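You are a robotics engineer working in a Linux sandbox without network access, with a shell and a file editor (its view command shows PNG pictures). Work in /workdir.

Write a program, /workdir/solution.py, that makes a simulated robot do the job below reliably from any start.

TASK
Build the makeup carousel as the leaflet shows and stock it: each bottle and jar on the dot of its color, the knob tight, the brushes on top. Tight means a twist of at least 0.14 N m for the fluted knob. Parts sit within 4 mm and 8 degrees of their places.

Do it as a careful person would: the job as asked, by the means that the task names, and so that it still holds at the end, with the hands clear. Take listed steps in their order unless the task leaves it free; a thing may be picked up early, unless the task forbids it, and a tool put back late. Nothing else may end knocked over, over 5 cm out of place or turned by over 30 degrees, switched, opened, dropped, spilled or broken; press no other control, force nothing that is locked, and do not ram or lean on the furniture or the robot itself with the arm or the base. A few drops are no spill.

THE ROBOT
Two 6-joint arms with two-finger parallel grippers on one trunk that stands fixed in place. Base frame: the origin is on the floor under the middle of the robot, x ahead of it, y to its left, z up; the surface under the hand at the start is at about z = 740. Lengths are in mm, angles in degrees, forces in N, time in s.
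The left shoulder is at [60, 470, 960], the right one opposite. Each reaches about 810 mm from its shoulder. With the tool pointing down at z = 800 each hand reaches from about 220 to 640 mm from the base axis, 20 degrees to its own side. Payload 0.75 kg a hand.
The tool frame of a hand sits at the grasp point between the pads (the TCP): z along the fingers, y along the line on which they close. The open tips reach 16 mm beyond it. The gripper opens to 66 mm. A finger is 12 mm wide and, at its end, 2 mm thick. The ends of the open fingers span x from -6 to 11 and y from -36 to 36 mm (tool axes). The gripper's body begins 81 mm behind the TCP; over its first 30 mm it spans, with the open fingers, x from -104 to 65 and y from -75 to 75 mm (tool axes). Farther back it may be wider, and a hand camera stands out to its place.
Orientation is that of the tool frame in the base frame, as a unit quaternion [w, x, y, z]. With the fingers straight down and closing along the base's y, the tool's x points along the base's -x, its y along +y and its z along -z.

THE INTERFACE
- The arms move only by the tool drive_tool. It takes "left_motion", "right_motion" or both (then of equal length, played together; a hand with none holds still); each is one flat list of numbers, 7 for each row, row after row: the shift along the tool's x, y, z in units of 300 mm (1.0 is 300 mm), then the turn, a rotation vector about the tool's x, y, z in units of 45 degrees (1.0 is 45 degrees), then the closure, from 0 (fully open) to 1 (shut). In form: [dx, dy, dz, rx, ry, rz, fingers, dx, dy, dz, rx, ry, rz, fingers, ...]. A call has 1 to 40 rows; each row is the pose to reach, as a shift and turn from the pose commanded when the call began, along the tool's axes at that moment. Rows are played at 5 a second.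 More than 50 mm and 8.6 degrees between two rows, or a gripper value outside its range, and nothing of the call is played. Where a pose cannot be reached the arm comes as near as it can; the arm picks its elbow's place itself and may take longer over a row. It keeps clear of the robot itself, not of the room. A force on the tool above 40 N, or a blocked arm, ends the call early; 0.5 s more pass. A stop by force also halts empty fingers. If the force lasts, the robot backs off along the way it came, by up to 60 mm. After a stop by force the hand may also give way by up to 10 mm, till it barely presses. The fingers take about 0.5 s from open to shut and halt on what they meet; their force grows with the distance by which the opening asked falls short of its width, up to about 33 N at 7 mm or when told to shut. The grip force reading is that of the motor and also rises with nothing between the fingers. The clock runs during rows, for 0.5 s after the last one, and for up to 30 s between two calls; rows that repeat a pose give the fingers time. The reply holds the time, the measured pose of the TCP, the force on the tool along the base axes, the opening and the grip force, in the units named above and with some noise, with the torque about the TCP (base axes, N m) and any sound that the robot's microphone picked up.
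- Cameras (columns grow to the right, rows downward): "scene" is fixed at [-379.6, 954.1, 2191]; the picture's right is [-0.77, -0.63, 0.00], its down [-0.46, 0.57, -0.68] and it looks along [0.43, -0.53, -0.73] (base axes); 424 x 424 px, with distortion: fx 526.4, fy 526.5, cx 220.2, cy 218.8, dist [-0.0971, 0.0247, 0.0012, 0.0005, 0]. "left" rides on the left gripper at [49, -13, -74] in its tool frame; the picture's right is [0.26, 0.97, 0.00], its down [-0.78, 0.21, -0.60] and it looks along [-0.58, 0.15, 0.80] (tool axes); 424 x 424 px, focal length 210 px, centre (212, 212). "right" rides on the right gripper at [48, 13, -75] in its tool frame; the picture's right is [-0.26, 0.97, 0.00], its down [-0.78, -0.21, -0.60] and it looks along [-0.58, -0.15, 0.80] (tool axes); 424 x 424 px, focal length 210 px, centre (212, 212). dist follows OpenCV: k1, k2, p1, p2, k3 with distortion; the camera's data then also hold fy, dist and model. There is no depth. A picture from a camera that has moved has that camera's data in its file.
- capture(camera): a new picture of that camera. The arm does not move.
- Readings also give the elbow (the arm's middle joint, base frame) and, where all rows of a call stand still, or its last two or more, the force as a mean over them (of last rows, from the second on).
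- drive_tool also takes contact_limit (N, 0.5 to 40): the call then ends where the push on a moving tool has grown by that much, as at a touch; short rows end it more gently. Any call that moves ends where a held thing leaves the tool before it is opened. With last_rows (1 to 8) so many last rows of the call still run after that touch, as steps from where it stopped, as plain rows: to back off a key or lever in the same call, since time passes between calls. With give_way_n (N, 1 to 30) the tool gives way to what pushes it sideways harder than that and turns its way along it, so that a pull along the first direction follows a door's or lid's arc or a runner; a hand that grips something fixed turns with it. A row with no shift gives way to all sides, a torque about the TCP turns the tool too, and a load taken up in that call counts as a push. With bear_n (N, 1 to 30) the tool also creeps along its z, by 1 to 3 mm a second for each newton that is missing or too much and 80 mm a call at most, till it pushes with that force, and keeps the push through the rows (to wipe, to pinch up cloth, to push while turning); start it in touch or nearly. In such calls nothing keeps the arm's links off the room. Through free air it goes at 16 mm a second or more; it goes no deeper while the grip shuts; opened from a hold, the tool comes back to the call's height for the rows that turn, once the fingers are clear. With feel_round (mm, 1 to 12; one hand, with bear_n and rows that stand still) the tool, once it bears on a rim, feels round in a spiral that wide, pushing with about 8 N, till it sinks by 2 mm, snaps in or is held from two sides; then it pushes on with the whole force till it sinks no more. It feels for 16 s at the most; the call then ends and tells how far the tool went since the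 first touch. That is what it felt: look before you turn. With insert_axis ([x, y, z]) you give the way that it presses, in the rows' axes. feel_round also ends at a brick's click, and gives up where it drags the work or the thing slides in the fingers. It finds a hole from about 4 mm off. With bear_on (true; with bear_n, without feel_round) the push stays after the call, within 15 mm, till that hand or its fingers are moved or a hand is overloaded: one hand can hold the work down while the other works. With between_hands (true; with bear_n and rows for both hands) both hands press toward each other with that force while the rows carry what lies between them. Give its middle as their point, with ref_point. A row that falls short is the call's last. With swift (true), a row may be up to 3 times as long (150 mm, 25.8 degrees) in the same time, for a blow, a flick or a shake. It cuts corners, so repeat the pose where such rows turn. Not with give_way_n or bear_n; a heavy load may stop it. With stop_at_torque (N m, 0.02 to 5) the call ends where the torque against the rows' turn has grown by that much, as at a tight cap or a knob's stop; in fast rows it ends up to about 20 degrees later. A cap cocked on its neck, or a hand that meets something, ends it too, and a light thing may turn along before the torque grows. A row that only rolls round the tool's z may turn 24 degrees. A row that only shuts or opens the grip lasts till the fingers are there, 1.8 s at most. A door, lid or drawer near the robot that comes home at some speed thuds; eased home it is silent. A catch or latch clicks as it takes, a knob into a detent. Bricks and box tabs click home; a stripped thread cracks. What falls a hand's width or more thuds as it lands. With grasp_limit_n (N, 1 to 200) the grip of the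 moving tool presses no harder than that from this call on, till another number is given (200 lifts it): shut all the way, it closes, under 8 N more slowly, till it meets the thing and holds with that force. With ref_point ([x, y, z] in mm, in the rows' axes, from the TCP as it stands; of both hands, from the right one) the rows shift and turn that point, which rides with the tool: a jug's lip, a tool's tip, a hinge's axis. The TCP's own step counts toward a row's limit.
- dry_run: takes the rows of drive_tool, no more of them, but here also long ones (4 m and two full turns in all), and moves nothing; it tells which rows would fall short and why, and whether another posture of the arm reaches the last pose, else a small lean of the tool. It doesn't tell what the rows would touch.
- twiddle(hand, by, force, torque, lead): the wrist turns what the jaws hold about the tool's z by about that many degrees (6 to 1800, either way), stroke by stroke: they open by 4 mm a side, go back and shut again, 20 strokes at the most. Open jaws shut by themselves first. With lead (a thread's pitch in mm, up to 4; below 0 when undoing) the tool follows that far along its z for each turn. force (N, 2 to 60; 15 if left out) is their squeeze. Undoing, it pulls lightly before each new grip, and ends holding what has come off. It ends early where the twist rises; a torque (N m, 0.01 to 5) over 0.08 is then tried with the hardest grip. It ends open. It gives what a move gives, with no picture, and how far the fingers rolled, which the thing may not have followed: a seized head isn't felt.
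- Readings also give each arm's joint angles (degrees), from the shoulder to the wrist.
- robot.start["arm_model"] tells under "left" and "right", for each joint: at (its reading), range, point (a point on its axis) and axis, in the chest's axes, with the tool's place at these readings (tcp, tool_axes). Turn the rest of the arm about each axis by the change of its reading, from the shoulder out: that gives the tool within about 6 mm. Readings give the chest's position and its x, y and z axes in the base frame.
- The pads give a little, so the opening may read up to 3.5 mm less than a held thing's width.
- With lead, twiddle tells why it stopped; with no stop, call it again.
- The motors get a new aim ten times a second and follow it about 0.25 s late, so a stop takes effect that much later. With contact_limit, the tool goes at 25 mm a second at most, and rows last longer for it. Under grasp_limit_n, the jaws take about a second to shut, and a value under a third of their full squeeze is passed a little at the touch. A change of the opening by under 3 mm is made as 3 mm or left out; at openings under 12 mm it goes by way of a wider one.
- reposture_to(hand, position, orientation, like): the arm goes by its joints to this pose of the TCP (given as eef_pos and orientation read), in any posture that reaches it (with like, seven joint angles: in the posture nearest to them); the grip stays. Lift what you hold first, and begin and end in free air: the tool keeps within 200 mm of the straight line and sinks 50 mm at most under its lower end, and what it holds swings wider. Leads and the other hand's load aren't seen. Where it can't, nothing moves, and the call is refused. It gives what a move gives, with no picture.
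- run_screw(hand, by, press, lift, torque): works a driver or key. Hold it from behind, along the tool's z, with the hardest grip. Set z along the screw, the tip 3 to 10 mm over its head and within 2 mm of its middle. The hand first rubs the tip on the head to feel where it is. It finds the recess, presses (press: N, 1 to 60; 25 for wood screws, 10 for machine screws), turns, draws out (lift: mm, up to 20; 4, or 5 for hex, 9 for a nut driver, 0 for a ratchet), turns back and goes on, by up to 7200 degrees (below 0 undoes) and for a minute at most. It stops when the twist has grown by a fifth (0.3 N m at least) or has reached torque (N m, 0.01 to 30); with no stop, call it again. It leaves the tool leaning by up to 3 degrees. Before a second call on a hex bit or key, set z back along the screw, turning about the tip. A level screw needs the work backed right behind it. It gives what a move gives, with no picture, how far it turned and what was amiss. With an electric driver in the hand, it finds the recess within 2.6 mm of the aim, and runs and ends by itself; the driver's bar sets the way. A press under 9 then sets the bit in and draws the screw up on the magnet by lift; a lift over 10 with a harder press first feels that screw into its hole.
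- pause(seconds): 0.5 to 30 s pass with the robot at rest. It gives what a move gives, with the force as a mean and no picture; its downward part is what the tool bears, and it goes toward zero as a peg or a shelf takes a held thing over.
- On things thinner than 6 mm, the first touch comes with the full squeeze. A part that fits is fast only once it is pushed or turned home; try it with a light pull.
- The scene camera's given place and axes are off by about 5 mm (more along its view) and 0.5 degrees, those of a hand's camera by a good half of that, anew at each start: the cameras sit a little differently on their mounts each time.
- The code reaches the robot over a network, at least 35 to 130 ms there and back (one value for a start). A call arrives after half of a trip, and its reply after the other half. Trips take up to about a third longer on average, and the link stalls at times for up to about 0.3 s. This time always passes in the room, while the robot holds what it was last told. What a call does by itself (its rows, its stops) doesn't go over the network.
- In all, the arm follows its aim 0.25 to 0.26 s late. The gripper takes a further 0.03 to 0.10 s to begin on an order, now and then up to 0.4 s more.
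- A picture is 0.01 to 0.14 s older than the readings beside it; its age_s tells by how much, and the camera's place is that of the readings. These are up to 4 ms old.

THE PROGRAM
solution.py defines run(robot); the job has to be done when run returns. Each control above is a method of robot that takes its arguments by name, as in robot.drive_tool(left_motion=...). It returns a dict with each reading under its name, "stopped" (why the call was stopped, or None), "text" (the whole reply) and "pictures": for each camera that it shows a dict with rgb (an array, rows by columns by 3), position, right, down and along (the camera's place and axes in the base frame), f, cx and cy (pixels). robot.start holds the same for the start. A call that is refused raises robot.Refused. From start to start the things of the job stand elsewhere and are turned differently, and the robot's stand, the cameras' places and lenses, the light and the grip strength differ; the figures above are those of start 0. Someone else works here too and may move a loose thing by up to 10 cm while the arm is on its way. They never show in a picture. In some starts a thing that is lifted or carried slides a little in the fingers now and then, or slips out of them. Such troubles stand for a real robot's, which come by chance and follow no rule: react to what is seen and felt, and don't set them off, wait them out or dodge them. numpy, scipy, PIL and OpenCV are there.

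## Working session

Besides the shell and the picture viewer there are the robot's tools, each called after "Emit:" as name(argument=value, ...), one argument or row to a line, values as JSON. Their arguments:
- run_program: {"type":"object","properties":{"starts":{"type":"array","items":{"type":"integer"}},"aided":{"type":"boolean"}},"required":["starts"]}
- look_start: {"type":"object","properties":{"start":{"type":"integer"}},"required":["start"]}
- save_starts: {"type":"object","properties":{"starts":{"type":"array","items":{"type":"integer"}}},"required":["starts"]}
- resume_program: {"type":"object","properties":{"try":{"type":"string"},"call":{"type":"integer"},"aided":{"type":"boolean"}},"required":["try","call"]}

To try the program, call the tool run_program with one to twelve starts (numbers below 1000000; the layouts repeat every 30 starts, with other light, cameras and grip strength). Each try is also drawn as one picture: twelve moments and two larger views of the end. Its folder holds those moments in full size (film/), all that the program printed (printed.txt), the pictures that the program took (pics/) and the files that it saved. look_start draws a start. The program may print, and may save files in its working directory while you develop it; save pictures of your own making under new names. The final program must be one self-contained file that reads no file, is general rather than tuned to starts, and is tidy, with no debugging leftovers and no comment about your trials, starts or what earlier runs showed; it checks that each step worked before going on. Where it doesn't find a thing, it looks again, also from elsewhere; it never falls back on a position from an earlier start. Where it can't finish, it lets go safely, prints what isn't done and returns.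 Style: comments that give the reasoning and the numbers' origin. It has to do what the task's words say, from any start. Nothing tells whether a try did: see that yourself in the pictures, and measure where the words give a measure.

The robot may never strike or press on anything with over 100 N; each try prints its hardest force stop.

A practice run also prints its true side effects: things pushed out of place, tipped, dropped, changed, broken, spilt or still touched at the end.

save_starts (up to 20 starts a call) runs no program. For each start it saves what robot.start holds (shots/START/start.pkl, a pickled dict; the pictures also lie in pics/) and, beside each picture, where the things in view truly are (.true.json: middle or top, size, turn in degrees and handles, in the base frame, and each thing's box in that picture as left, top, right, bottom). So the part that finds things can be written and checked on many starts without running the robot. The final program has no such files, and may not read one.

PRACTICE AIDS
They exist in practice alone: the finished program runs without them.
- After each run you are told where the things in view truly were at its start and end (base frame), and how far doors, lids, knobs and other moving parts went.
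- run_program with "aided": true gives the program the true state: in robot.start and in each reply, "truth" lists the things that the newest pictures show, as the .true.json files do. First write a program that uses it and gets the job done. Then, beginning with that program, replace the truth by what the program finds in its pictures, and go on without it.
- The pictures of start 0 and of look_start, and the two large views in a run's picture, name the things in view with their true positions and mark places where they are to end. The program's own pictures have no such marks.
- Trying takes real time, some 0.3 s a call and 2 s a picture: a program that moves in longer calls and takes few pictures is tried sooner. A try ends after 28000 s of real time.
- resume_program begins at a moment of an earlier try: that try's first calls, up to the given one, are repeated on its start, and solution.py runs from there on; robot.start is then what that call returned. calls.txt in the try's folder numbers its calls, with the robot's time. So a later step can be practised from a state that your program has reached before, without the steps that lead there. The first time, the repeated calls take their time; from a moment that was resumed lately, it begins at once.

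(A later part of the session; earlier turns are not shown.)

```bash
cd /workdir; ls; wc -l src/*.py
```

```text
dev
pics
runs
shots
solution.py
src
start0
tools
v
   117 src/a_head.py
   157 src/b_shape.py
   198 src/c_parts.py
   208 src/d_view.py
    87 src/e_kin.py
    89 src/f_cal.py
   192 src/g_arm.py
   203 src/h_find.py
   276 src/i_world.py
   312 src/j_plan.py
   400 src/k_hands.py
   340 src/l_job.py
  2579 total
```

```bash
cd /workdir; cat src/l_job.py
```

```text
# -------------------------------------------------------------------------------- the job

COMFORT = 4.0   # plans that cost more are at the edge of the reach: the thing is moved nearer first
THREAD = 6.9    # how far above the deck the knob rests on the stud before it is turned
STROKE = 150    # how far the wrist rolls each way to turn the knob
TIGHT = 0.2     # N m: the 0.14 that is asked for, and twice the error of the wrist's measure


class Job(Hands):
    """The steps of the leaflet."""

    def __init__(self, robot):
        super().__init__(robot)
        self.tight = False

    def persist(self, step, thing, *details):
        """Does a step; after a trouble, puts things in order, looks again and tries anew."""
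        for attempt in range(7):
            try:
                if attempt:
                    self.recover(thing)
                return step(thing, *details)
            except Trouble as trouble:
                print("Try %d with the %s: %s." % (attempt + 1, thing.name, trouble))
                self.seen()
        raise Trouble("the %s would not go into its place" % thing.name)

    def recover(self, thing):
        for arm in self.arms:
            if not (arm.grips and arm.held is thing and thing.home):   # a divider is hard to put back
                self.empty(arm)
        if thing.home and thing.parent is thing.home.host:
            found = self.see_rack(thing.parent) or self.find_again(thing.parent)
        else:
            found = thing.parent is not None or self.find_again(thing)
        if not found:
            raise Trouble("the %s is not to be found" % thing.name)

    def empty(self, arm):
        """Frees a hand, whether it still has its load or has lost it."""
        thing = arm.held
        if thing and not arm.grips:
            if thing.home and norm(thing.spot - thing.home.T[:2, 3]) < 30:
                self.release(arm, thing.home.T, thing.home.host)
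            else:
                self.release(arm, upright(*thing.spot, TABLE_Z, yaw_of(thing.T)))
        elif thing and thing.home:
            self.insert(arm, thing.home)
        elif thing:
            seats = (seat for seat in self.planner.parking(thing, arm, arm) if self.planner.best_turn(arm, seat))
            seat = next(seats, None)
            if seat is None:
                raise Trouble("there is no place to put the " + thing.name)
            self.set_down(arm, seat)

    def stow(self, thing, seat=None, avoid=()):
        """Puts a thing elsewhere on the table; with a seat, where an arm can take it on to that."""
        way = self.planner.stowage(thing, seat, avoid) or (thing.lies and self.planner.relaying(thing))
        if not way:
            self.make_room(thing)
            raise Trouble("there was no way to move the " + thing.name)
        plan, parking = way
        self.log("stow", thing.name, plan.arm.side, round(plan.cost, 1), parking.T[:2, 3], round(180 - lean_of(plan.grasp)))
        self.pick(thing, plan)
        self.set_down(plan.arm, parking)

    def make_room(self, thing):
        """Takes away the neighbour that hems a thing in the most: the nearer and taller, the more."""
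        middle, avoid = thing.disc[0], [(thing.disc[0], 85)]   # the hand is 160 mm wide
        others = [t for t in self.world.loose() if t is not thing and t.kind not in (FOOT, EMPTY_RACK)]
        for other in sorted(others, key=lambda t: norm(t.spot - middle) - t.kind.radius - t.kind.height / 2)[:3]:
            if self.planner.stowage(other, None, avoid):
                return self.persist(self.stow, other, None, avoid)

    def prepare(self, thing, seat):
        """A plan that takes a thing to a seat, after standing it up or moving it nearer if need be."""
        for _ in range(2):
            if thing.lies:
                self.stow(thing, seat)
        plan = None if thing.lies else self.planner.plan(thing, seat)
        if thing.parent is None and (plan is None or plan.cost > COMFORT):
            self.stow(thing, seat)
            plan = self.planner.plan(thing, seat)
        if plan is None:
            raise Trouble("neither arm can bring the %s to its place" % thing.name)
        self.log("plan", thing.name, plan.arm.side, round(plan.cost, 1), round(180 - lean_of(plan.grasp)))
        return plan

    def place_foot(self, foot):
        """Clears a site that both arms reach well, and slides the foot there."""
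        spot, blockers = self.planner.site()
        for thing in blockers:
            self.persist(self.stow, thing)
        if norm(spot - foot.spot) > 1:
            seat = Seat(None, upright(*spot, TABLE_Z))
            plan = self.planner.plan(foot, seat, lift=30)
            if plan is None:
                raise Trouble("neither arm can move the foot")
            arm = plan.arm
            self.pick(foot, plan)
            try:
                # An outstretched arm cannot lift it, but takes off some of its weight.
                seat = self.planner.best_turn(arm, seat, lift=30) or seat
                arm.line(raised(arm.T, 4), 4, free=False)
                arm.line(self.at(arm, seat, 4), 7, free=False)
                arm.line(self.at(arm, seat, 0), 4, free=False)
                self.log("slid", offset(seat.T, foot.T), arm.reply[arm.side + "_force"])
            finally:
                self.release(arm, upright(*foot.spot, TABLE_Z, yaw_of(foot.T)))
            if not self.spot(foot, arm.look(), 8) or norm(spot - foot.spot) > 15:
                raise Trouble("the foot has not come along")
        self.planner.keep_clear = [(foot.spot, TURNTABLE.radius + 25)]

    def check_foot(self, arm, foot):
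        """Looks at the foot with the arm whose load is going to hide it."""
        if not self.spot(foot, self.view(arm, foot.T[:3, 3], 260), 8):
            if not self.find_again(foot):
                raise Trouble("the foot is not to be found")
            self.persist(self.place_foot, foot)
            raise Trouble("the foot had been moved")

    def fit(self, thing, seat):
        """Takes a thing, from wherever it is, into its seat, and checks that it is there."""
        arm = thing.parent if thing.parent in self.arms else self.planner.nearer_arm(thing.spot)
        if thing.seat is None:
            if arm.held and not self.planner.best_turn(arm, seat):
                self.empty(arm)
            if arm.held is None:
                plan = self.prepare(thing, seat)
                arm = plan.arm
                if seat.guide.kind is FOOT and thing.parent is None:
                    self.check_foot(arm, seat.guide)
                self.pick(thing, plan)
            thing.seat = self.insert(arm, seat)
        self.check_seated(arm, thing)

    def check_seated(self, arm, thing):
        seat, amiss = thing.seat, []
        for turned in (None, 60, -60, 0):
            picture = arm.watcher.look() if turned is None else self.view(arm, thing.ball[0], 210, turned)
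            verdict = self.see_seated(thing, picture)
            if verdict is True:
                return
            amiss += [] if verdict is None else [verdict]
        thing.seat = None
        if len(amiss) > 1:
            thing.put(amiss[-1], seat.host)
            raise Trouble("the %s does not sit right" % thing.name)
        thing.put(upright(*thing.spot, TABLE_Z))
        if self.find_again(thing):
            raise Trouble("the %s has fallen onto the table" % thing.name)
        thing.seat = seat
        thing.put(seat.T, seat.host)
        print("The %s was put in its place, but cannot be made out there." % thing.name)

    def fit_all(self, things, seats):
        """Fills seats with things that are all alike."""
        things, seats = list(things), list(seats)
        while things:
            plans = [[self.planner.plan(thing, seat) for seat in seats] for thing in things]
            costs = np.array([[plan.cost if plan else 100 for plan in row] for row in plans])
            # Of the best pairing, the hardest pair that has a plan goes first, while there is room.
            i, j = max(zip(*linear_sum_assignment(costs)), key=lambda pair: costs[pair] % 100)
            thing = things.pop(i)
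            self.persist(self.fit, thing, seats.pop(j))
            self.mark(thing.name)

    def pockets(self, turntable):
        """The pocket for each kind of bottle and jar, by the colour of its dot."""
        tints = self.world.dot_colours([p for arm in self.arms for p in self.gauge(arm, turntable)])
        if any(tint is None for tint in tints):
            raise Trouble("not all dots are to be seen")
        self.log("dots", np.array(tints).ravel())
        seats = {}
        for kinds in (JARS, LACQUERS, [PERFUME], FOUNDATIONS):
            order = [i for i, (_, name) in enumerate(POCKETS) if kinds[0].name.endswith(name)]
            if len(order) == 2:
                # 1 if the two dots differ just as the two paints do, -1 if the other way round.
                paints = np.subtract(*(PAINTS[kind.name.split()[0]] for kind in kinds))
                sign = (tints[order[0]] - tints[order[1]]) @ paints / (paints @ paints)
                self.log("order", round(sign, 2))
                if abs(sign) < 0.3:
                    raise Trouble("two dots look alike")
                order = order if sign > 0 else order[::-1]
            for kind, i in zip(kinds, order):
                seats[kind] = Seat(turntable, upright(*POCKETS[i][0], FLOOR), kind.period, POCKET_TOP - FLOOR, turntable)
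        return seats

    @contextlib.contextmanager
    def braced(self, arm):
        """An arm pinches a divider meanwhile, so that the carousel cannot turn."""
        divider, grasp = self.planner.brace(arm)
        self.travel(arm, divider.T @ grasp @ pose((0, 0, -70)))
        arm.open_to(OPEN)
        self.spot(self.world.one(TURNTABLE), arm.look())
        arm.open_to(BRACE_GAP)
        try:
            arm.line(divider.T @ grasp @ pose((0, 0, -25)), 10)
            arm.line(divider.T @ grasp, 6)
            arm.settle(divider.T @ grasp, PAD, (2, 2, 3, 3, 3, 3), 2)
            arm.shut()
            self.log("brace", arm.gap, 180 - lean_of(grasp))
            if not 1.2 < arm.gap < 6:
                raise Trouble("the fingers missed the divider")
            yield
        finally:
            arm.open_to(BRACE_GAP)
            arm.line(divider.T @ grasp @ pose((0, 0, -70)), 10)

    def knob_height(self, knob, picture):
        """Sees how far above the deck the knob is on its stud."""
        deck, fits = knob.parent, []
        # Screwing down in a hand that stays put, the knob may draw the column and the deck up.
        seen = picture.camera @ self.world.sight(deck, picture, 4, (5, 5, 3, 0.5, 0.5, 4)).T
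        deck.slide(seen)
        for height in (-1, 3, THREAD):
            knob.local = upright(0, 0, DECK_FLOOR + height)
            fits.append(self.world.sight(knob, picture, 1, (0.5, 0.5, 2, 0.5, 0.5, 5)))
        fit = max(fits, key=evidence)
        z = (picture.camera @ fit.T)[2, 3]
        knob.local = upright(0, 0, z - deck.T[2, 3])
        self.log("knob", round(z - seen[2, 3] - DECK_FLOOR, 1), round(fit.match, 2), round(seen[2, 3] - deck.T[2, 3], 1))
        if fit.match < 0.5:
            raise Trouble("the knob is not on its stud")
        return z - seen[2, 3] - DECK_FLOOR

    def stroke(self, arm, friction, step):
        """Turns the knob as far as the wrist goes. Returns whether it has become tight."""
        twists = [0]
        while arm.aim[5] < STROKE:
            # Once it bears on the deck, the twist grows by up to 0.025 N m a degree.
            angle = min(arm.aim[5] + (4 if twists[-1] > 0.07 else step), STROKE + 8)
            twists.append(arm.roll(angle) - friction)
            self.log("twist", round(arm.aim[5]), round(twists[-1], 2))
            # A weak grip may slip before it gets to TIGHT, and then keeps its twist a long way.
            if min(twists[-2:]) > TIGHT or min(twists[-6:]) > TIGHT - 0.035:
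                return True
        return False

    def tighten(self, knob):
        helper, arm = self.arms

        def on_knob(above):
            q = arm.reading_for(leaning(carry(knob.T, UP * (KNOB.grip.points[0][2] + PAD[2] + above)), 0, 0))
            return arm.calibration.tool(np.r_[q[:5], -STROKE])

        self.park(arm)
        with self.braced(helper):
            self.travel(arm, on_knob(45))
            arm.open_to(KNOB.grip.width + 18)
            try:
                friction = np.median([arm.roll(angle - STROKE) for angle in range(10, 80, 10)])
                self.log("friction", round(friction, 3))
                arm.roll(-STROKE)
                height = self.knob_height(knob, arm.look())
                arm.line(on_knob(0), 8)
                for _ in range(16):   # twice as many strokes as the thread is long
                    arm.settle(on_knob(0), PAD * (0, 0, 1), (1.7, 1.7, 3, 1.5, 1.5, 10), 3)
                    arm.shut()
                    tight = self.stroke(arm, friction, 43 if height > 2.5 else 12)
                    arm.roll(arm.q[5])
                    if tight:   # this seats the column, in case it was drawn up
                        arm.line(raised(arm.T, -4), 4, free=False)
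                        arm.relax()
                    arm.open_to(KNOB.grip.width + 14)
                    arm.roll(-STROKE)
                    height = self.knob_height(knob, arm.look())
                    if tight and height < 1.5:
                        knob.seat, self.tight = knob.seat._replace(local=knob.local), True
                        return
                raise Trouble("the knob does not get tight")
            finally:
                arm.open_to(KNOB.grip.width + 14)
                arm.line(raised(arm.T, 45), 12)
                self.park(arm)

    def find_kit(self):
        for aside in (0, 20, -20):
            try:
                return self.survey(aside)
            except Trouble as trouble:
                print("Looking over the table: %s." % trouble)
        raise Trouble("the kit is not all to be found")

    def build(self):
        self.find_kit()
        self.mark("survey")
        one, every = self.world.one, self.world.all
        foot, turntable, column, deck = one(FOOT), one(TURNTABLE), one(COLUMN), one(DECK)
        self.persist(self.place_foot, foot)
        self.mark("foot")
        self.fit_all(every(RING), [Seat(foot, upright(0, 0, 14), 0, 37, foot, 2.6)])
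        # Turned so that the left hand can later hold a divider with an easy wrist.
        yaw = heading(SHOULDER["left"][:2] - foot.spot) - 52 - yaw_of(foot.T)
        self.fit_all([turntable], [Seat(foot, upright(0, 0, 26, yaw), 90, 25, foot, 2.6)])
        for kind, seat in self.persist(self.pockets, turntable).items():
            self.fit_all(every(kind), [seat])
        self.fit_all([column], [Seat(turntable, upright(0, 0, FLOOR), 90, 32, turntable)])
        grooves = [upright(0, 0, 0, yaw) @ upright(60.5, 0, FLOOR) for yaw in range(0, 360, 90)]
        self.fit_all(every(DIVIDER), [Seat(turntable, T, 360, 100, turntable, chamfer=3.5) for T in grooves])
        self.fit_all([deck], [Seat(column, upright(0, 0, 102), 90, 5, turntable)])
        self.fit_all(every(KNOB), [Seat(deck, upright(0, 0, DECK_FLOOR + THREAD), 0, 7.2, deck)])
        self.persist(self.tighten, one(KNOB))
        self.mark("tight")
        self.fit_all(every(BRUSH), [Seat(deck, upright(*at, DECK_FLOOR), 0, 13, deck, chamfer=4.5) for at in CUPS])
        for brush in every(BRUSH):   # a hand may have brushed against one of the earlier ones
            self.persist(self.fit, brush, brush.seat)

    def leave(self):
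        """Empties both hands and takes them clear."""
        for arm in self.arms:
            try:
                self.empty(arm)
            except Trouble:
                if arm.held:   # straight down, onto whatever is there
                    with contextlib.suppress(Trouble):
                        self.lower(arm, Seat(None, pose((*arm.held.spot, TABLE_Z), arm.held.T[:3, :3])))
                    self.release(arm, arm.held.T)
        for arm in self.arms:
            if self.world.table:
                self.park(arm)

    def undone(self):
        """What is not done yet."""
        if self.world.table is None:
            return ["nothing is built"]
        parts = [t.name for t in self.world.things if t.seat is None and t.kind not in (FOOT, EMPTY_RACK)]
        return ["the %s is not in its place" % name for name in parts] + ["the knob is not tight"] * (not self.tight)


def run(robot):
    job = Job(robot)
    for phase in (job.build, job.leave):
        try:
            phase()
        except Exception as trouble:   # whatever it is, the hands still have to let go
            print("Giving up: %s." % trouble)
    print("Not done: " + "; ".join(job.undone()) + "." if job.undone() else "The carousel is built and stocked.")
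```

```bash
cd /workdir; cat src/k_hands.py
```

```text
# ------------------------------------------------------------------------------- looking

def rest_pose(side):
    return leaning((300, -470 * MIRROR[side], 1080), 0, 0)


# The right hand's views for the survey (x, y, z, yaw, tilt), mirrored for the left one. They
# cover the table between them, and differ in every joint, which the calibration needs.
VIEWS = ((260, -440, 1030, 15, -10), (420, -480, 1090, 105, -20), (480, -500, 1090, 90, -10),
         (400, -500, 1040, -30, 0), (360, -380, 1060, 15, -20), (340, -260, 1030, 15, -20),
         (460, -180, 1060, -60, -10), (360, -60, 1000, 60, -10), (260, -100, 1030, 30, -10))
RESTING = (6, 6, 0.15, 0.1, 0.1, 4)   # spreads of a thing that can only have slid and turned
# Of an outline in its right place, 0.65 and more lies on edges; in a wrong place, under 0.5.
SEEN = 0.56
GLIMPSE = 0.08   # a smaller share of an outline tells nothing


class Eyes:
    """Moves the hand cameras about, and keeps the world model true to their pictures."""

    def __init__(self, robot):
        self.world = World()
        self.arms = left, right = Arm(robot, "left"), Arm(robot, "right")
        left.mate, right.mate = right, left
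        self.planner = Planner(self.world, self.arms)

    def tour(self, arm, aside=0):
        """Pictures of an arm's half of the table, taken from high above anything on it."""
        s, pictures = MIRROR[arm.side], []
        for x, y, z, yaw, tilt in VIEWS:
            T = leaning((x - abs(aside) / 2, y * s, z), (yaw + aside) * s, tilt)
            arm.track(swing(arm.q, arm.reading_for(T)))
            pictures.append(arm.look())
        arm.track(swing(arm.q, arm.reading_for(rest_pose(arm.side))))
        return pictures

    def survey(self, aside):
        """Calibrates both arms and finds the kit, with the views turned aside by some degrees."""
        for arm in self.arms:
            arm.calibration = Calibration(arm.side)
            arm.track(swing(arm.q, arm.reading_for(rest_pose(arm.side))))
        tours = [self.tour(arm, aside) for arm in self.arms]
        own_fingers = [finger_sighting(tour, OPEN) for tour in tours]
        adjust(own_fingers, {})
        pictures = tours[0] + tours[1]
        for p in pictures:
            p.cover_fingers(OPEN)
        sightings, places = colour_sightings(pictures)
        adjust(own_fingers + sightings, places)
        # The landmarks' edges sharpen the calibration enough to tell the smaller things apart.
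        for kinds in (LANDMARKS, KIT):
            missing = self.world.search(kinds, pictures)
            self.world.refine(pictures, own_fingers)
        if missing:
            raise Trouble("not found: " + ", ".join(kind.name for kind in missing))
        self.world.table = Table(pictures, self.world.things)
        self.world.unpack_rack()

    def park(self, arm):
        if norm(arm.T[:2, 3] - rest_pose(arm.side)[:2, 3]) > 40 or arm.T[2, 3] < 1040:
            arm.track(self.planner.route(arm, rest_pose(arm.side)))

    def travel(self, arm, T):
        if arm.mate.closure < 1:
            self.park(arm.mate)
        arm.track(self.planner.route(arm, T))

    def view(self, arm, point, distance, turned=0):
        """A picture of a point from above."""
        self.travel(arm, self.planner.viewpoint(arm, point, distance, turned))
        arm.open_to(OPEN)
        return arm.look()

    def spot(self, thing, picture, span=3, enough=SEEN):
        """Corrects the place of a thing at rest. Returns whether it is there, or None if it is hidden."""
        fit = self.world.sight(thing, picture, span, RESTING)
        if fit.visible > GLIMPSE and fit.match < 0.7 and thing.kind in (TURNTABLE, DECK):
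            # These turn at a touch, with all that is on them.
            before = thing.local
            self.world.find_turn(thing, [picture], np.arange(-44, 45, 2), 5)
            fit = max(fit, self.world.sight(thing, picture, 5, RESTING), key=evidence)
            thing.local = before
        self.log("spot", thing.name, offset(thing.T, picture.camera @ fit.T)[[0, 1, 2, 5]], round(fit.match, 2), round(fit.visible, 2))
        if fit.visible < GLIMPSE:
            return None
        if fit.match > enough:
            thing.slide(picture.camera @ fit.T)
        return fit.match > enough

    def find_again(self, thing):
        """Looks for a thing round its last place, and then all over the table, standing or toppled.
        Returns whether it was found."""
        arm, last, pictures = self.planner.nearer_arm(thing.spot), np.array([*thing.spot, TABLE_Z]), []

        def found():
            return (self.world.locate(thing, pictures, may_lie=True)
                    and any(self.spot(thing, p, 6) for p in self.world.best_views(thing, pictures)[:1]))

        for turned in (0, 70, -70):
            pictures.append(self.view(arm, last, 330, turned))
            if self.spot(thing, pictures[-1], 6, 0.7) or (len(pictures) > 1 and found()):
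                return True
        for arm in self.arms:
            self.park(arm)
        pictures = self.tour(self.arms[0]) + self.tour(self.arms[1])
        return found()

    def see_rack(self, rack):
        """Looks how the dividers stand: one that has fallen back may lean as far as its slot lets it.
        Returns whether the rack is still in its place."""
        arm = self.planner.nearer_arm(rack.spot)
        pictures = [self.view(arm, rack.T[:3, 3], 300, turned) for turned in (0, 70)]
        if not any(self.spot(rack, p, 6) for p in pictures):
            return False
        for divider in self.world.riders(rack):
            poses, scores = [divider.home.T @ nudge((0, 0, 0, lean, 0, 0)) for lean in (0, -6, 6)], 0
            for p in pictures:
                others = self.world.in_the_way(divider, p.camera)
                scores += np.array([s for s, _ in p.search(DIVIDER.shape, inverse(p.camera) @ poses, 1, others)])
            divider.put(poses[scores.argmax()], rack)
            self.log("lean", round(lean_of(divider.T)), scores)
        return True

    def gauge(self, arm, thing):
        """Takes out what height error the survey has left, by how big a wide part looks from close
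        by. Returns the pictures."""
        pictures = [self.view(arm, thing.T[:3, 3], 220, turned) for turned in (50, -50)]
        fits = [(p, self.world.sight(thing, p, 6, (5, 5, 5, 1, 1, 4))) for p in pictures]
        poses = [p.camera @ fit.T for p, fit in fits if fit.match > SEEN]
        self.log("gauge", arm.side, [(round((p.camera @ f.T)[2, 3] - thing.T[2, 3], 1), round(f.match, 2)) for p, f in fits])
        if poses:
            arm.calibration.sag += np.clip(np.mean([T[2, 3] for T in poses]) - thing.T[2, 3], -4, 4)
        self.spot(thing, pictures[-1], 6)
        return pictures

    def post(self, arm, seat):
        """A hand sees its own divider edge on. This posts the other hand where it sees its face."""
        helper, guide = arm.mate, seat.guide
        T = self.planner.lookout(helper, arm, seat)
        if T is None:
            return
        self.travel(helper, T)
        helper.open_to(OPEN)
        across, along = helper.look(), arm.look()
        for picture in (across, along):
            self.spot(guide, picture, 4)
        # The arms' calibrations differ by a millimetre or two. What both see takes that out.
        fit, top = self.world.sight(guide, across, 4, (3, 3, 1.5, 0.2, 0.2, 0.5)), UP * seat.entry
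        helper.skew = across.skew = (carry(guide.T, top) - carry(across.camera @ fit.T, top)) * (fit.match > SEEN)
        self.log("post", helper.skew, round(fit.match, 2), round(fit.visible, 2))
        if self.see_held(arm, across) is not None:
            self.see_held(arm, along)

    def fit_held(self, arm, picture, spreads, may_slide=True):
        """Corrects how the load lies in the fingers, within spreads in the tool's axes. Returns by
        how much (mm) its foot was off, or None if it is not to be made out."""
        thing, about = arm.held, inverse(arm.held.local) @ pose(PAD)
        expected, others = inverse(picture.camera) @ thing.T, self.world.in_the_way(thing, picture.camera)
        fit = picture.fit(thing.kind.shape, expected, firmness(spreads, about), others, (6, 4, 3, 2, 1.5, 1.5))
        self.log("held", picture.calibration.side, offset(expected @ about, fit.T @ about), round(fit.match, 2), round(fit.visible, 2))
        if fit.visible < GLIMPSE:
            return 0.0
        # Between flat pads it can slide two ways and swing about the line on which they close.
        for far, good in ((9, 0.72), (21, 0.6)):
            if may_slide and fit.match < good:
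                slides = itertools.product(range(-far, far + 1, 3), range(-6, 22, 3), range(-15 - far, 16 + far, 4))
                poses = [thing.T @ about @ nudge((x, 0, z, 0, swung, 0)) @ inverse(about) for x, z, swung in slides]
                if not thing.kind.grip.period:   # held by a round cap, it can also twist
                    poses += [thing.T @ upright(0, 0, 0, by) for by in range(-42, 45, 6)]
                best = self.world.sight_among(thing, picture, poses, 3, firmness(np.maximum(spreads, (4, 0, 4, 0, 5, 0)), about))
                self.log("slid?", offset(expected @ about, best.T @ about), round(best.match, 2), round(best.visible, 2))
                fit = best if best.match > 0.65 and evidence(best) > 1.2 * evidence(fit) else fit
        if fit.match < 0.45:
            return None
        thing.put(picture.camera @ fit.T, arm)
        return norm(offset(expected, fit.T)[:3])

    def see_held(self, arm, picture):
        """Like fit_held, with each camera trusted for what it can tell."""
        if arm.held.kind is not DIVIDER:
            return self.fit_held(arm, picture, (0.7, 0.4, 0.3, 0.5, 1.5, 1.5))
        if picture.calibration is not arm.calibration:
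            return self.fit_held(arm, picture, (2, 0.02, 2, 0.02, 3, 0.02))
        return self.fit_held(arm, picture, (0.02, 0.4, 0.02, 0.5, 0.02, 1.5), may_slide=False) or 0.0

    def see_pressing(self, arm, seat):
        """Looks how the load lies while it may press on its seat. Returns the nudge of its lead from
        where that belongs, and by how many degrees the push rocks the carousel."""
        picture, guide, lead = arm.watcher.look(), seat.guide, pose(arm.held.kind.lead)
        self.see_held(arm, picture)
        T = guide.T
        if guide.kind in (TURNTABLE, DECK):
            # It rocks about the edge of the glide ring, by up to 5 degrees.
            ring = self.world.one(RING)
            pivot = upright(*ring.spot, ring.T[2, 3] + RING.height, heading((seat.T @ lead)[:2, 3] - ring.spot))
            pivot = pivot @ pose((RING.radius, 0, 0))
            poses = [pivot @ nudge((0, 0, 0, 0, rock, 0)) @ inverse(pivot) @ spun(T, yaw)
                     for rock in (0, 2.5, 5) for yaw in (-3, 0, 3)]
            fit = self.world.sight_among(guide, picture, poses, 2, firmness((2, 2, 0.3, 1, 2, 4), inverse(T) @ pivot))
            self.log("rocked", offset(T, picture.camera @ fit.T), round(fit.match, 2), round(fit.visible, 2))
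            if fit.visible > GLIMPSE:
                T = picture.camera @ fit.T if fit.match > SEEN else T
        lie = offset(T @ inverse(guide.T) @ seat.T @ lead, arm.held.T @ lead)
        self.log("lie", lie, round(lean_of(T), 1), arm.reply[arm.side + "_force"])
        return lie, lean_of(T)

    def see_seated(self, thing, picture):
        """Whether a picture shows a thing in its seat (True), amiss near it (its pose) or not at all (None)."""
        seat, radius = thing.seat, thing.ball[1]
        if thing.kind is DIVIDER and abs(unit(picture.camera[:3, 3] - thing.ball[0]) @ thing.T[:3, 1]) < 0.25:
            return None   # edge on
        self.spot(seat.guide, picture)
        fit = self.world.sight(thing, picture, 2, (0.7, 0.7, 4, 0.7, 0.7, 2))
        if fit.match < 0.68 and fit.visible > GLIMPSE:
            leans = np.arange(-3, 4) * min(8, 200 / radius)
            poses = [raised(thing.T, height) @ nudge((0, 0, 0, a, b, c)) for height, a, b, c in itertools.product(
                np.linspace(0, min(seat.entry + 2, 24), 3), leans, leans, leans[::3] if thing.kind.period else [0])]
            amiss = self.world.sight_among(thing, picture, poses, 6, firmness((3, 3, 4, 4, 4, 6)))
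            fit = amiss if evidence(amiss) > 1.2 * evidence(fit) else fit
        T = picture.camera @ fit.T
        d = offset(thing.T, T)
        self.log("after", d, round(fit.match, 2), round(fit.visible, 2))
        if fit.match < 0.6 or fit.visible < GLIMPSE:
            return None
        # The turntable is judged by its height alone: it hides the foot, which may have been pushed.
        aside = norm(d[:2]) * (thing.kind is not TURNTABLE)
        return True if aside < 4.5 and d[2] < min(6, seat.entry / 2) and lean_of(T) < 6 else T


# ------------------------------------------------------------------------------ handling

class Hands(Eyes):
    """Picks things up and sets them down."""

    def confirm(self, thing, picture, span):
        # Seen edge on, a divider hardly shows its place. What it stands in does, if less sharply.
        shown, enough = (thing.parent, 0.45) if thing.kind is DIVIDER else (thing, SEEN)
        # Some views show only faint edges. What was found there time and again needs less proof.
        if not self.spot(shown, picture, span, max(enough - 0.06 * (len(thing.tried) - 1), 0.35)):
            raise Trouble("the %s is not where it was" % thing.name)

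    def pick(self, thing, plan):
        arm, width = plan.arm, thing.kind.grip.width
        T = thing.T @ plan.grasp
        thing.tried.append(T)
        depth = thing.depth(T)
        behind = T @ pose((0, 0, max(depth + 50, TRAVEL_Z - T[2, 3] + 17) / T[2, 2]))
        direct = lean_of(T) > 135 and strain(arm.calibration.reading_for(behind)) < np.inf
        if direct:
            self.travel(arm, behind)
            arm.open_to(OPEN)
        self.confirm(thing, arm.look() if direct else self.view(arm, thing.T[:3, 3], 260), 8)
        over = raised(thing.T @ plan.grasp, depth + 12)
        if direct:
            arm.line(over, 15)
        else:
            self.travel(arm, over)
        self.confirm(thing, arm.look(), 5)
        arm.open_to(plan.opening)
        T = thing.T @ plan.grasp
        arm.line(raised(T, depth + 3), 15)
        arm.line(T, 8)
        arm.settle(T, PAD, (1.2, 1.2, 1.3, 2, 2, 2), 4)
        arm.shut()
        self.log("grip", arm.gap, offset(T, arm.T))
        if not max(width - 4, 1.2) < arm.gap < width + 2:
            arm.open_to(plan.opening)
            raise Trouble("the fingers missed the " + thing.name)
        # The fingers have centred it between them, and squared it up if it has flat sides.
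        miss = carry(inverse(arm.T) @ T, PAD) - PAD
        thing.parent, thing.local = arm, pose(miss * (1, 0, 1)) @ inverse(plan.grasp)
        arm.held, thing.tried = thing, []

    def at(self, arm, seat, height):
        """The tool's pose that holds its load so far above a seat."""
        return raised(seat.T @ inverse(arm.held.local), height)

    def height(self, arm, seat):
        return arm.held.T[2, 3] - seat.T[2, 3]

    def aim(self, arm, seat):
        """Looks at the load and at its seat. Returns by how much the load had slid, or None."""
        picture = arm.watcher.look()
        slid = self.see_held(arm, picture)
        if seat.guide and self.spot(seat.guide, picture, 4) is False and seat.guide.parent is None:
            raise Trouble("the %s is not where it was" % seat.guide.name)
        return slid

    def bring(self, arm, seat):
        """Brings the load over a seat and looks at both. Returns the seat, turned to suit the arm."""
        for _ in range(3):
            turned = self.planner.best_turn(arm, seat)
            if turned is None:
                raise Trouble("the %s cannot be set down the way it lies in the fingers" % arm.held.name)
            self.travel(arm, self.at(arm, turned, seat.entry + 25))
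            if grooved(arm.held, seat):
                self.post(arm, turned)
            slid = self.aim(arm, seat)
            if slid is None and seat.host:
                raise Trouble("the %s does not lie in the fingers as it should" % arm.held.name)
            if slid is None or slid < 6:
                break
        return turned

    def enter(self, arm, seat):
        """Gets the load started in its seat. The joints scatter by about as much as the seats
        forgive, so it may land on the rim: then it is lifted and tried again, a little aside."""
        thing = arm.held
        for attempt in range(14):
            # The golden angle spreads the later tries evenly round the aim.
            aside = turn(2, 137.5 * attempt)[:, 0] * seat.play / 2 * np.sqrt(max(attempt - 2, 0))
            if grooved(thing, seat):   # the groove is 7 mm deep
                aside += 1.5 * seat.T[:3, 0]
            arm.line(shifted(self.at(arm, seat, seat.entry + 3), aside), 8)
            if attempt:
                self.aim(arm, seat)
            over = shifted(self.at(arm, seat, seat.entry + 3), aside)
            arm.settle(over, carry(thing.local, thing.kind.lead), (0.8, 0.8, 2, 1.5, 1.5, 2), 3)
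            for push in (0, 4):
                arm.line(raised(over, -3 - min(seat.chamfer + 2.5, seat.entry + 1.5) - push), 4, free=False)
                lie, rock = self.see_pressing(arm, seat)
                if askew(lie, seat):
                    break
                if lie[2] < seat.inside:
                    return
                if lie[2] > seat.entry - 2 or rock > 2.5:
                    break
        raise Trouble("the %s does not go into its place" % thing.name)

    def lower(self, arm, seat):
        """Lowers the load until the seat bears it. Where it sticks, it is eased, and turned a little."""
        for stalls, wiggle in enumerate((0, 0, 1.2, -1.2, 2.4, -2.4)):
            height, before = self.height(arm, seat), np.inf
            while 1.5 < height < before - 4:
                before, goal = height, max(height - 10, -2.1)
                T = spun(self.at(arm, seat, goal), wiggle, carry(seat.T, arm.held.kind.lead))
                arm.line(T, 5, free=False)
                height = self.height(arm, seat)
                self.log("lowered", round(goal), offset(seat.T, arm.held.T), arm.reply[arm.side + "_force"])
            if height < 3.5 or (seat.host is None and stalls):
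                break
            arm.line(self.at(arm, seat, np.clip(seat.inside - 2, height + 3, height + 10)), 6, free=False)
            self.realign(arm, seat)
        arm.relax()

    def realign(self, arm, seat):
        """Looks again, part way down, and lines a divider up with its grooves."""
        self.aim(arm, seat)
        if grooved(arm.held, seat):
            T = self.at(arm, seat, self.height(arm, seat))
            arm.settle(T, carry(arm.held.local, DIVIDER.lead), (1.5, 1.5, 4, 2, 2, 0.8), 2)

    def release(self, arm, T, parent=None):
        """Lets go of the load, which is then at T, and rises clear of it."""
        thing, arm.held = arm.held, None
        thing.put(T, parent)
        arm.open_to(thing.kind.grip.width + 9)
        arm.line(raised(arm.T, max(thing.depth(arm.T), 0) + 21), 12)

    def set_down(self, arm, seat):
        """Sets the load on the table."""
        seat = self.bring(arm, seat)
        arm.line(self.at(arm, seat, 6), 10)
        self.lower(arm, seat)
        self.release(arm, pose((*arm.held.spot, seat.T[2, 3]), seat.T[:3, :3]))

    def insert(self, arm, seat):
        """Puts the load into a seat. Returns the seat, as it was turned."""
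        seat = self.bring(arm, seat)
        try:
            self.enter(arm, seat)
            if grooved(arm.held, seat):
                # Sliding down the column, it can turn the carousel, and would then miss its second
                # groove, which is 15 mm high.
                self.lower(arm, seat._replace(local=raised(seat.local, 23)))
                self.realign(arm, seat)
            self.lower(arm, seat)
            lie, _ = self.see_pressing(arm, seat)
            # What sticks in the last part of the way drops home as the fingers open.
            if lie[2] > min(seat.inside, 10) or (lie[2] > 3.5 and askew(lie, seat)):
                raise Trouble("the %s sticks" % arm.held.name)
        except Trouble:
            if arm.grips:
                raise
            # It has left the fingers right over its seat. The check will show where it went.
        self.release(arm, seat.T, seat.host)
        return seat


def grooved(thing, seat):
    """Whether a thing is a divider on its way into the carousel."""
    return thing.kind is DIVIDER and seat.host.kind is TURNTABLE


def askew(lie, seat):
    """Whether a part lies too far aside or leans too much to be in its seat. The taller that is, the
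    more an error of a degree or two in the carousel's lean adds to the measure."""
    return norm(lie[:2]) > 4 + seat.entry / 35 or norm(lie[3:5]) > 7
```

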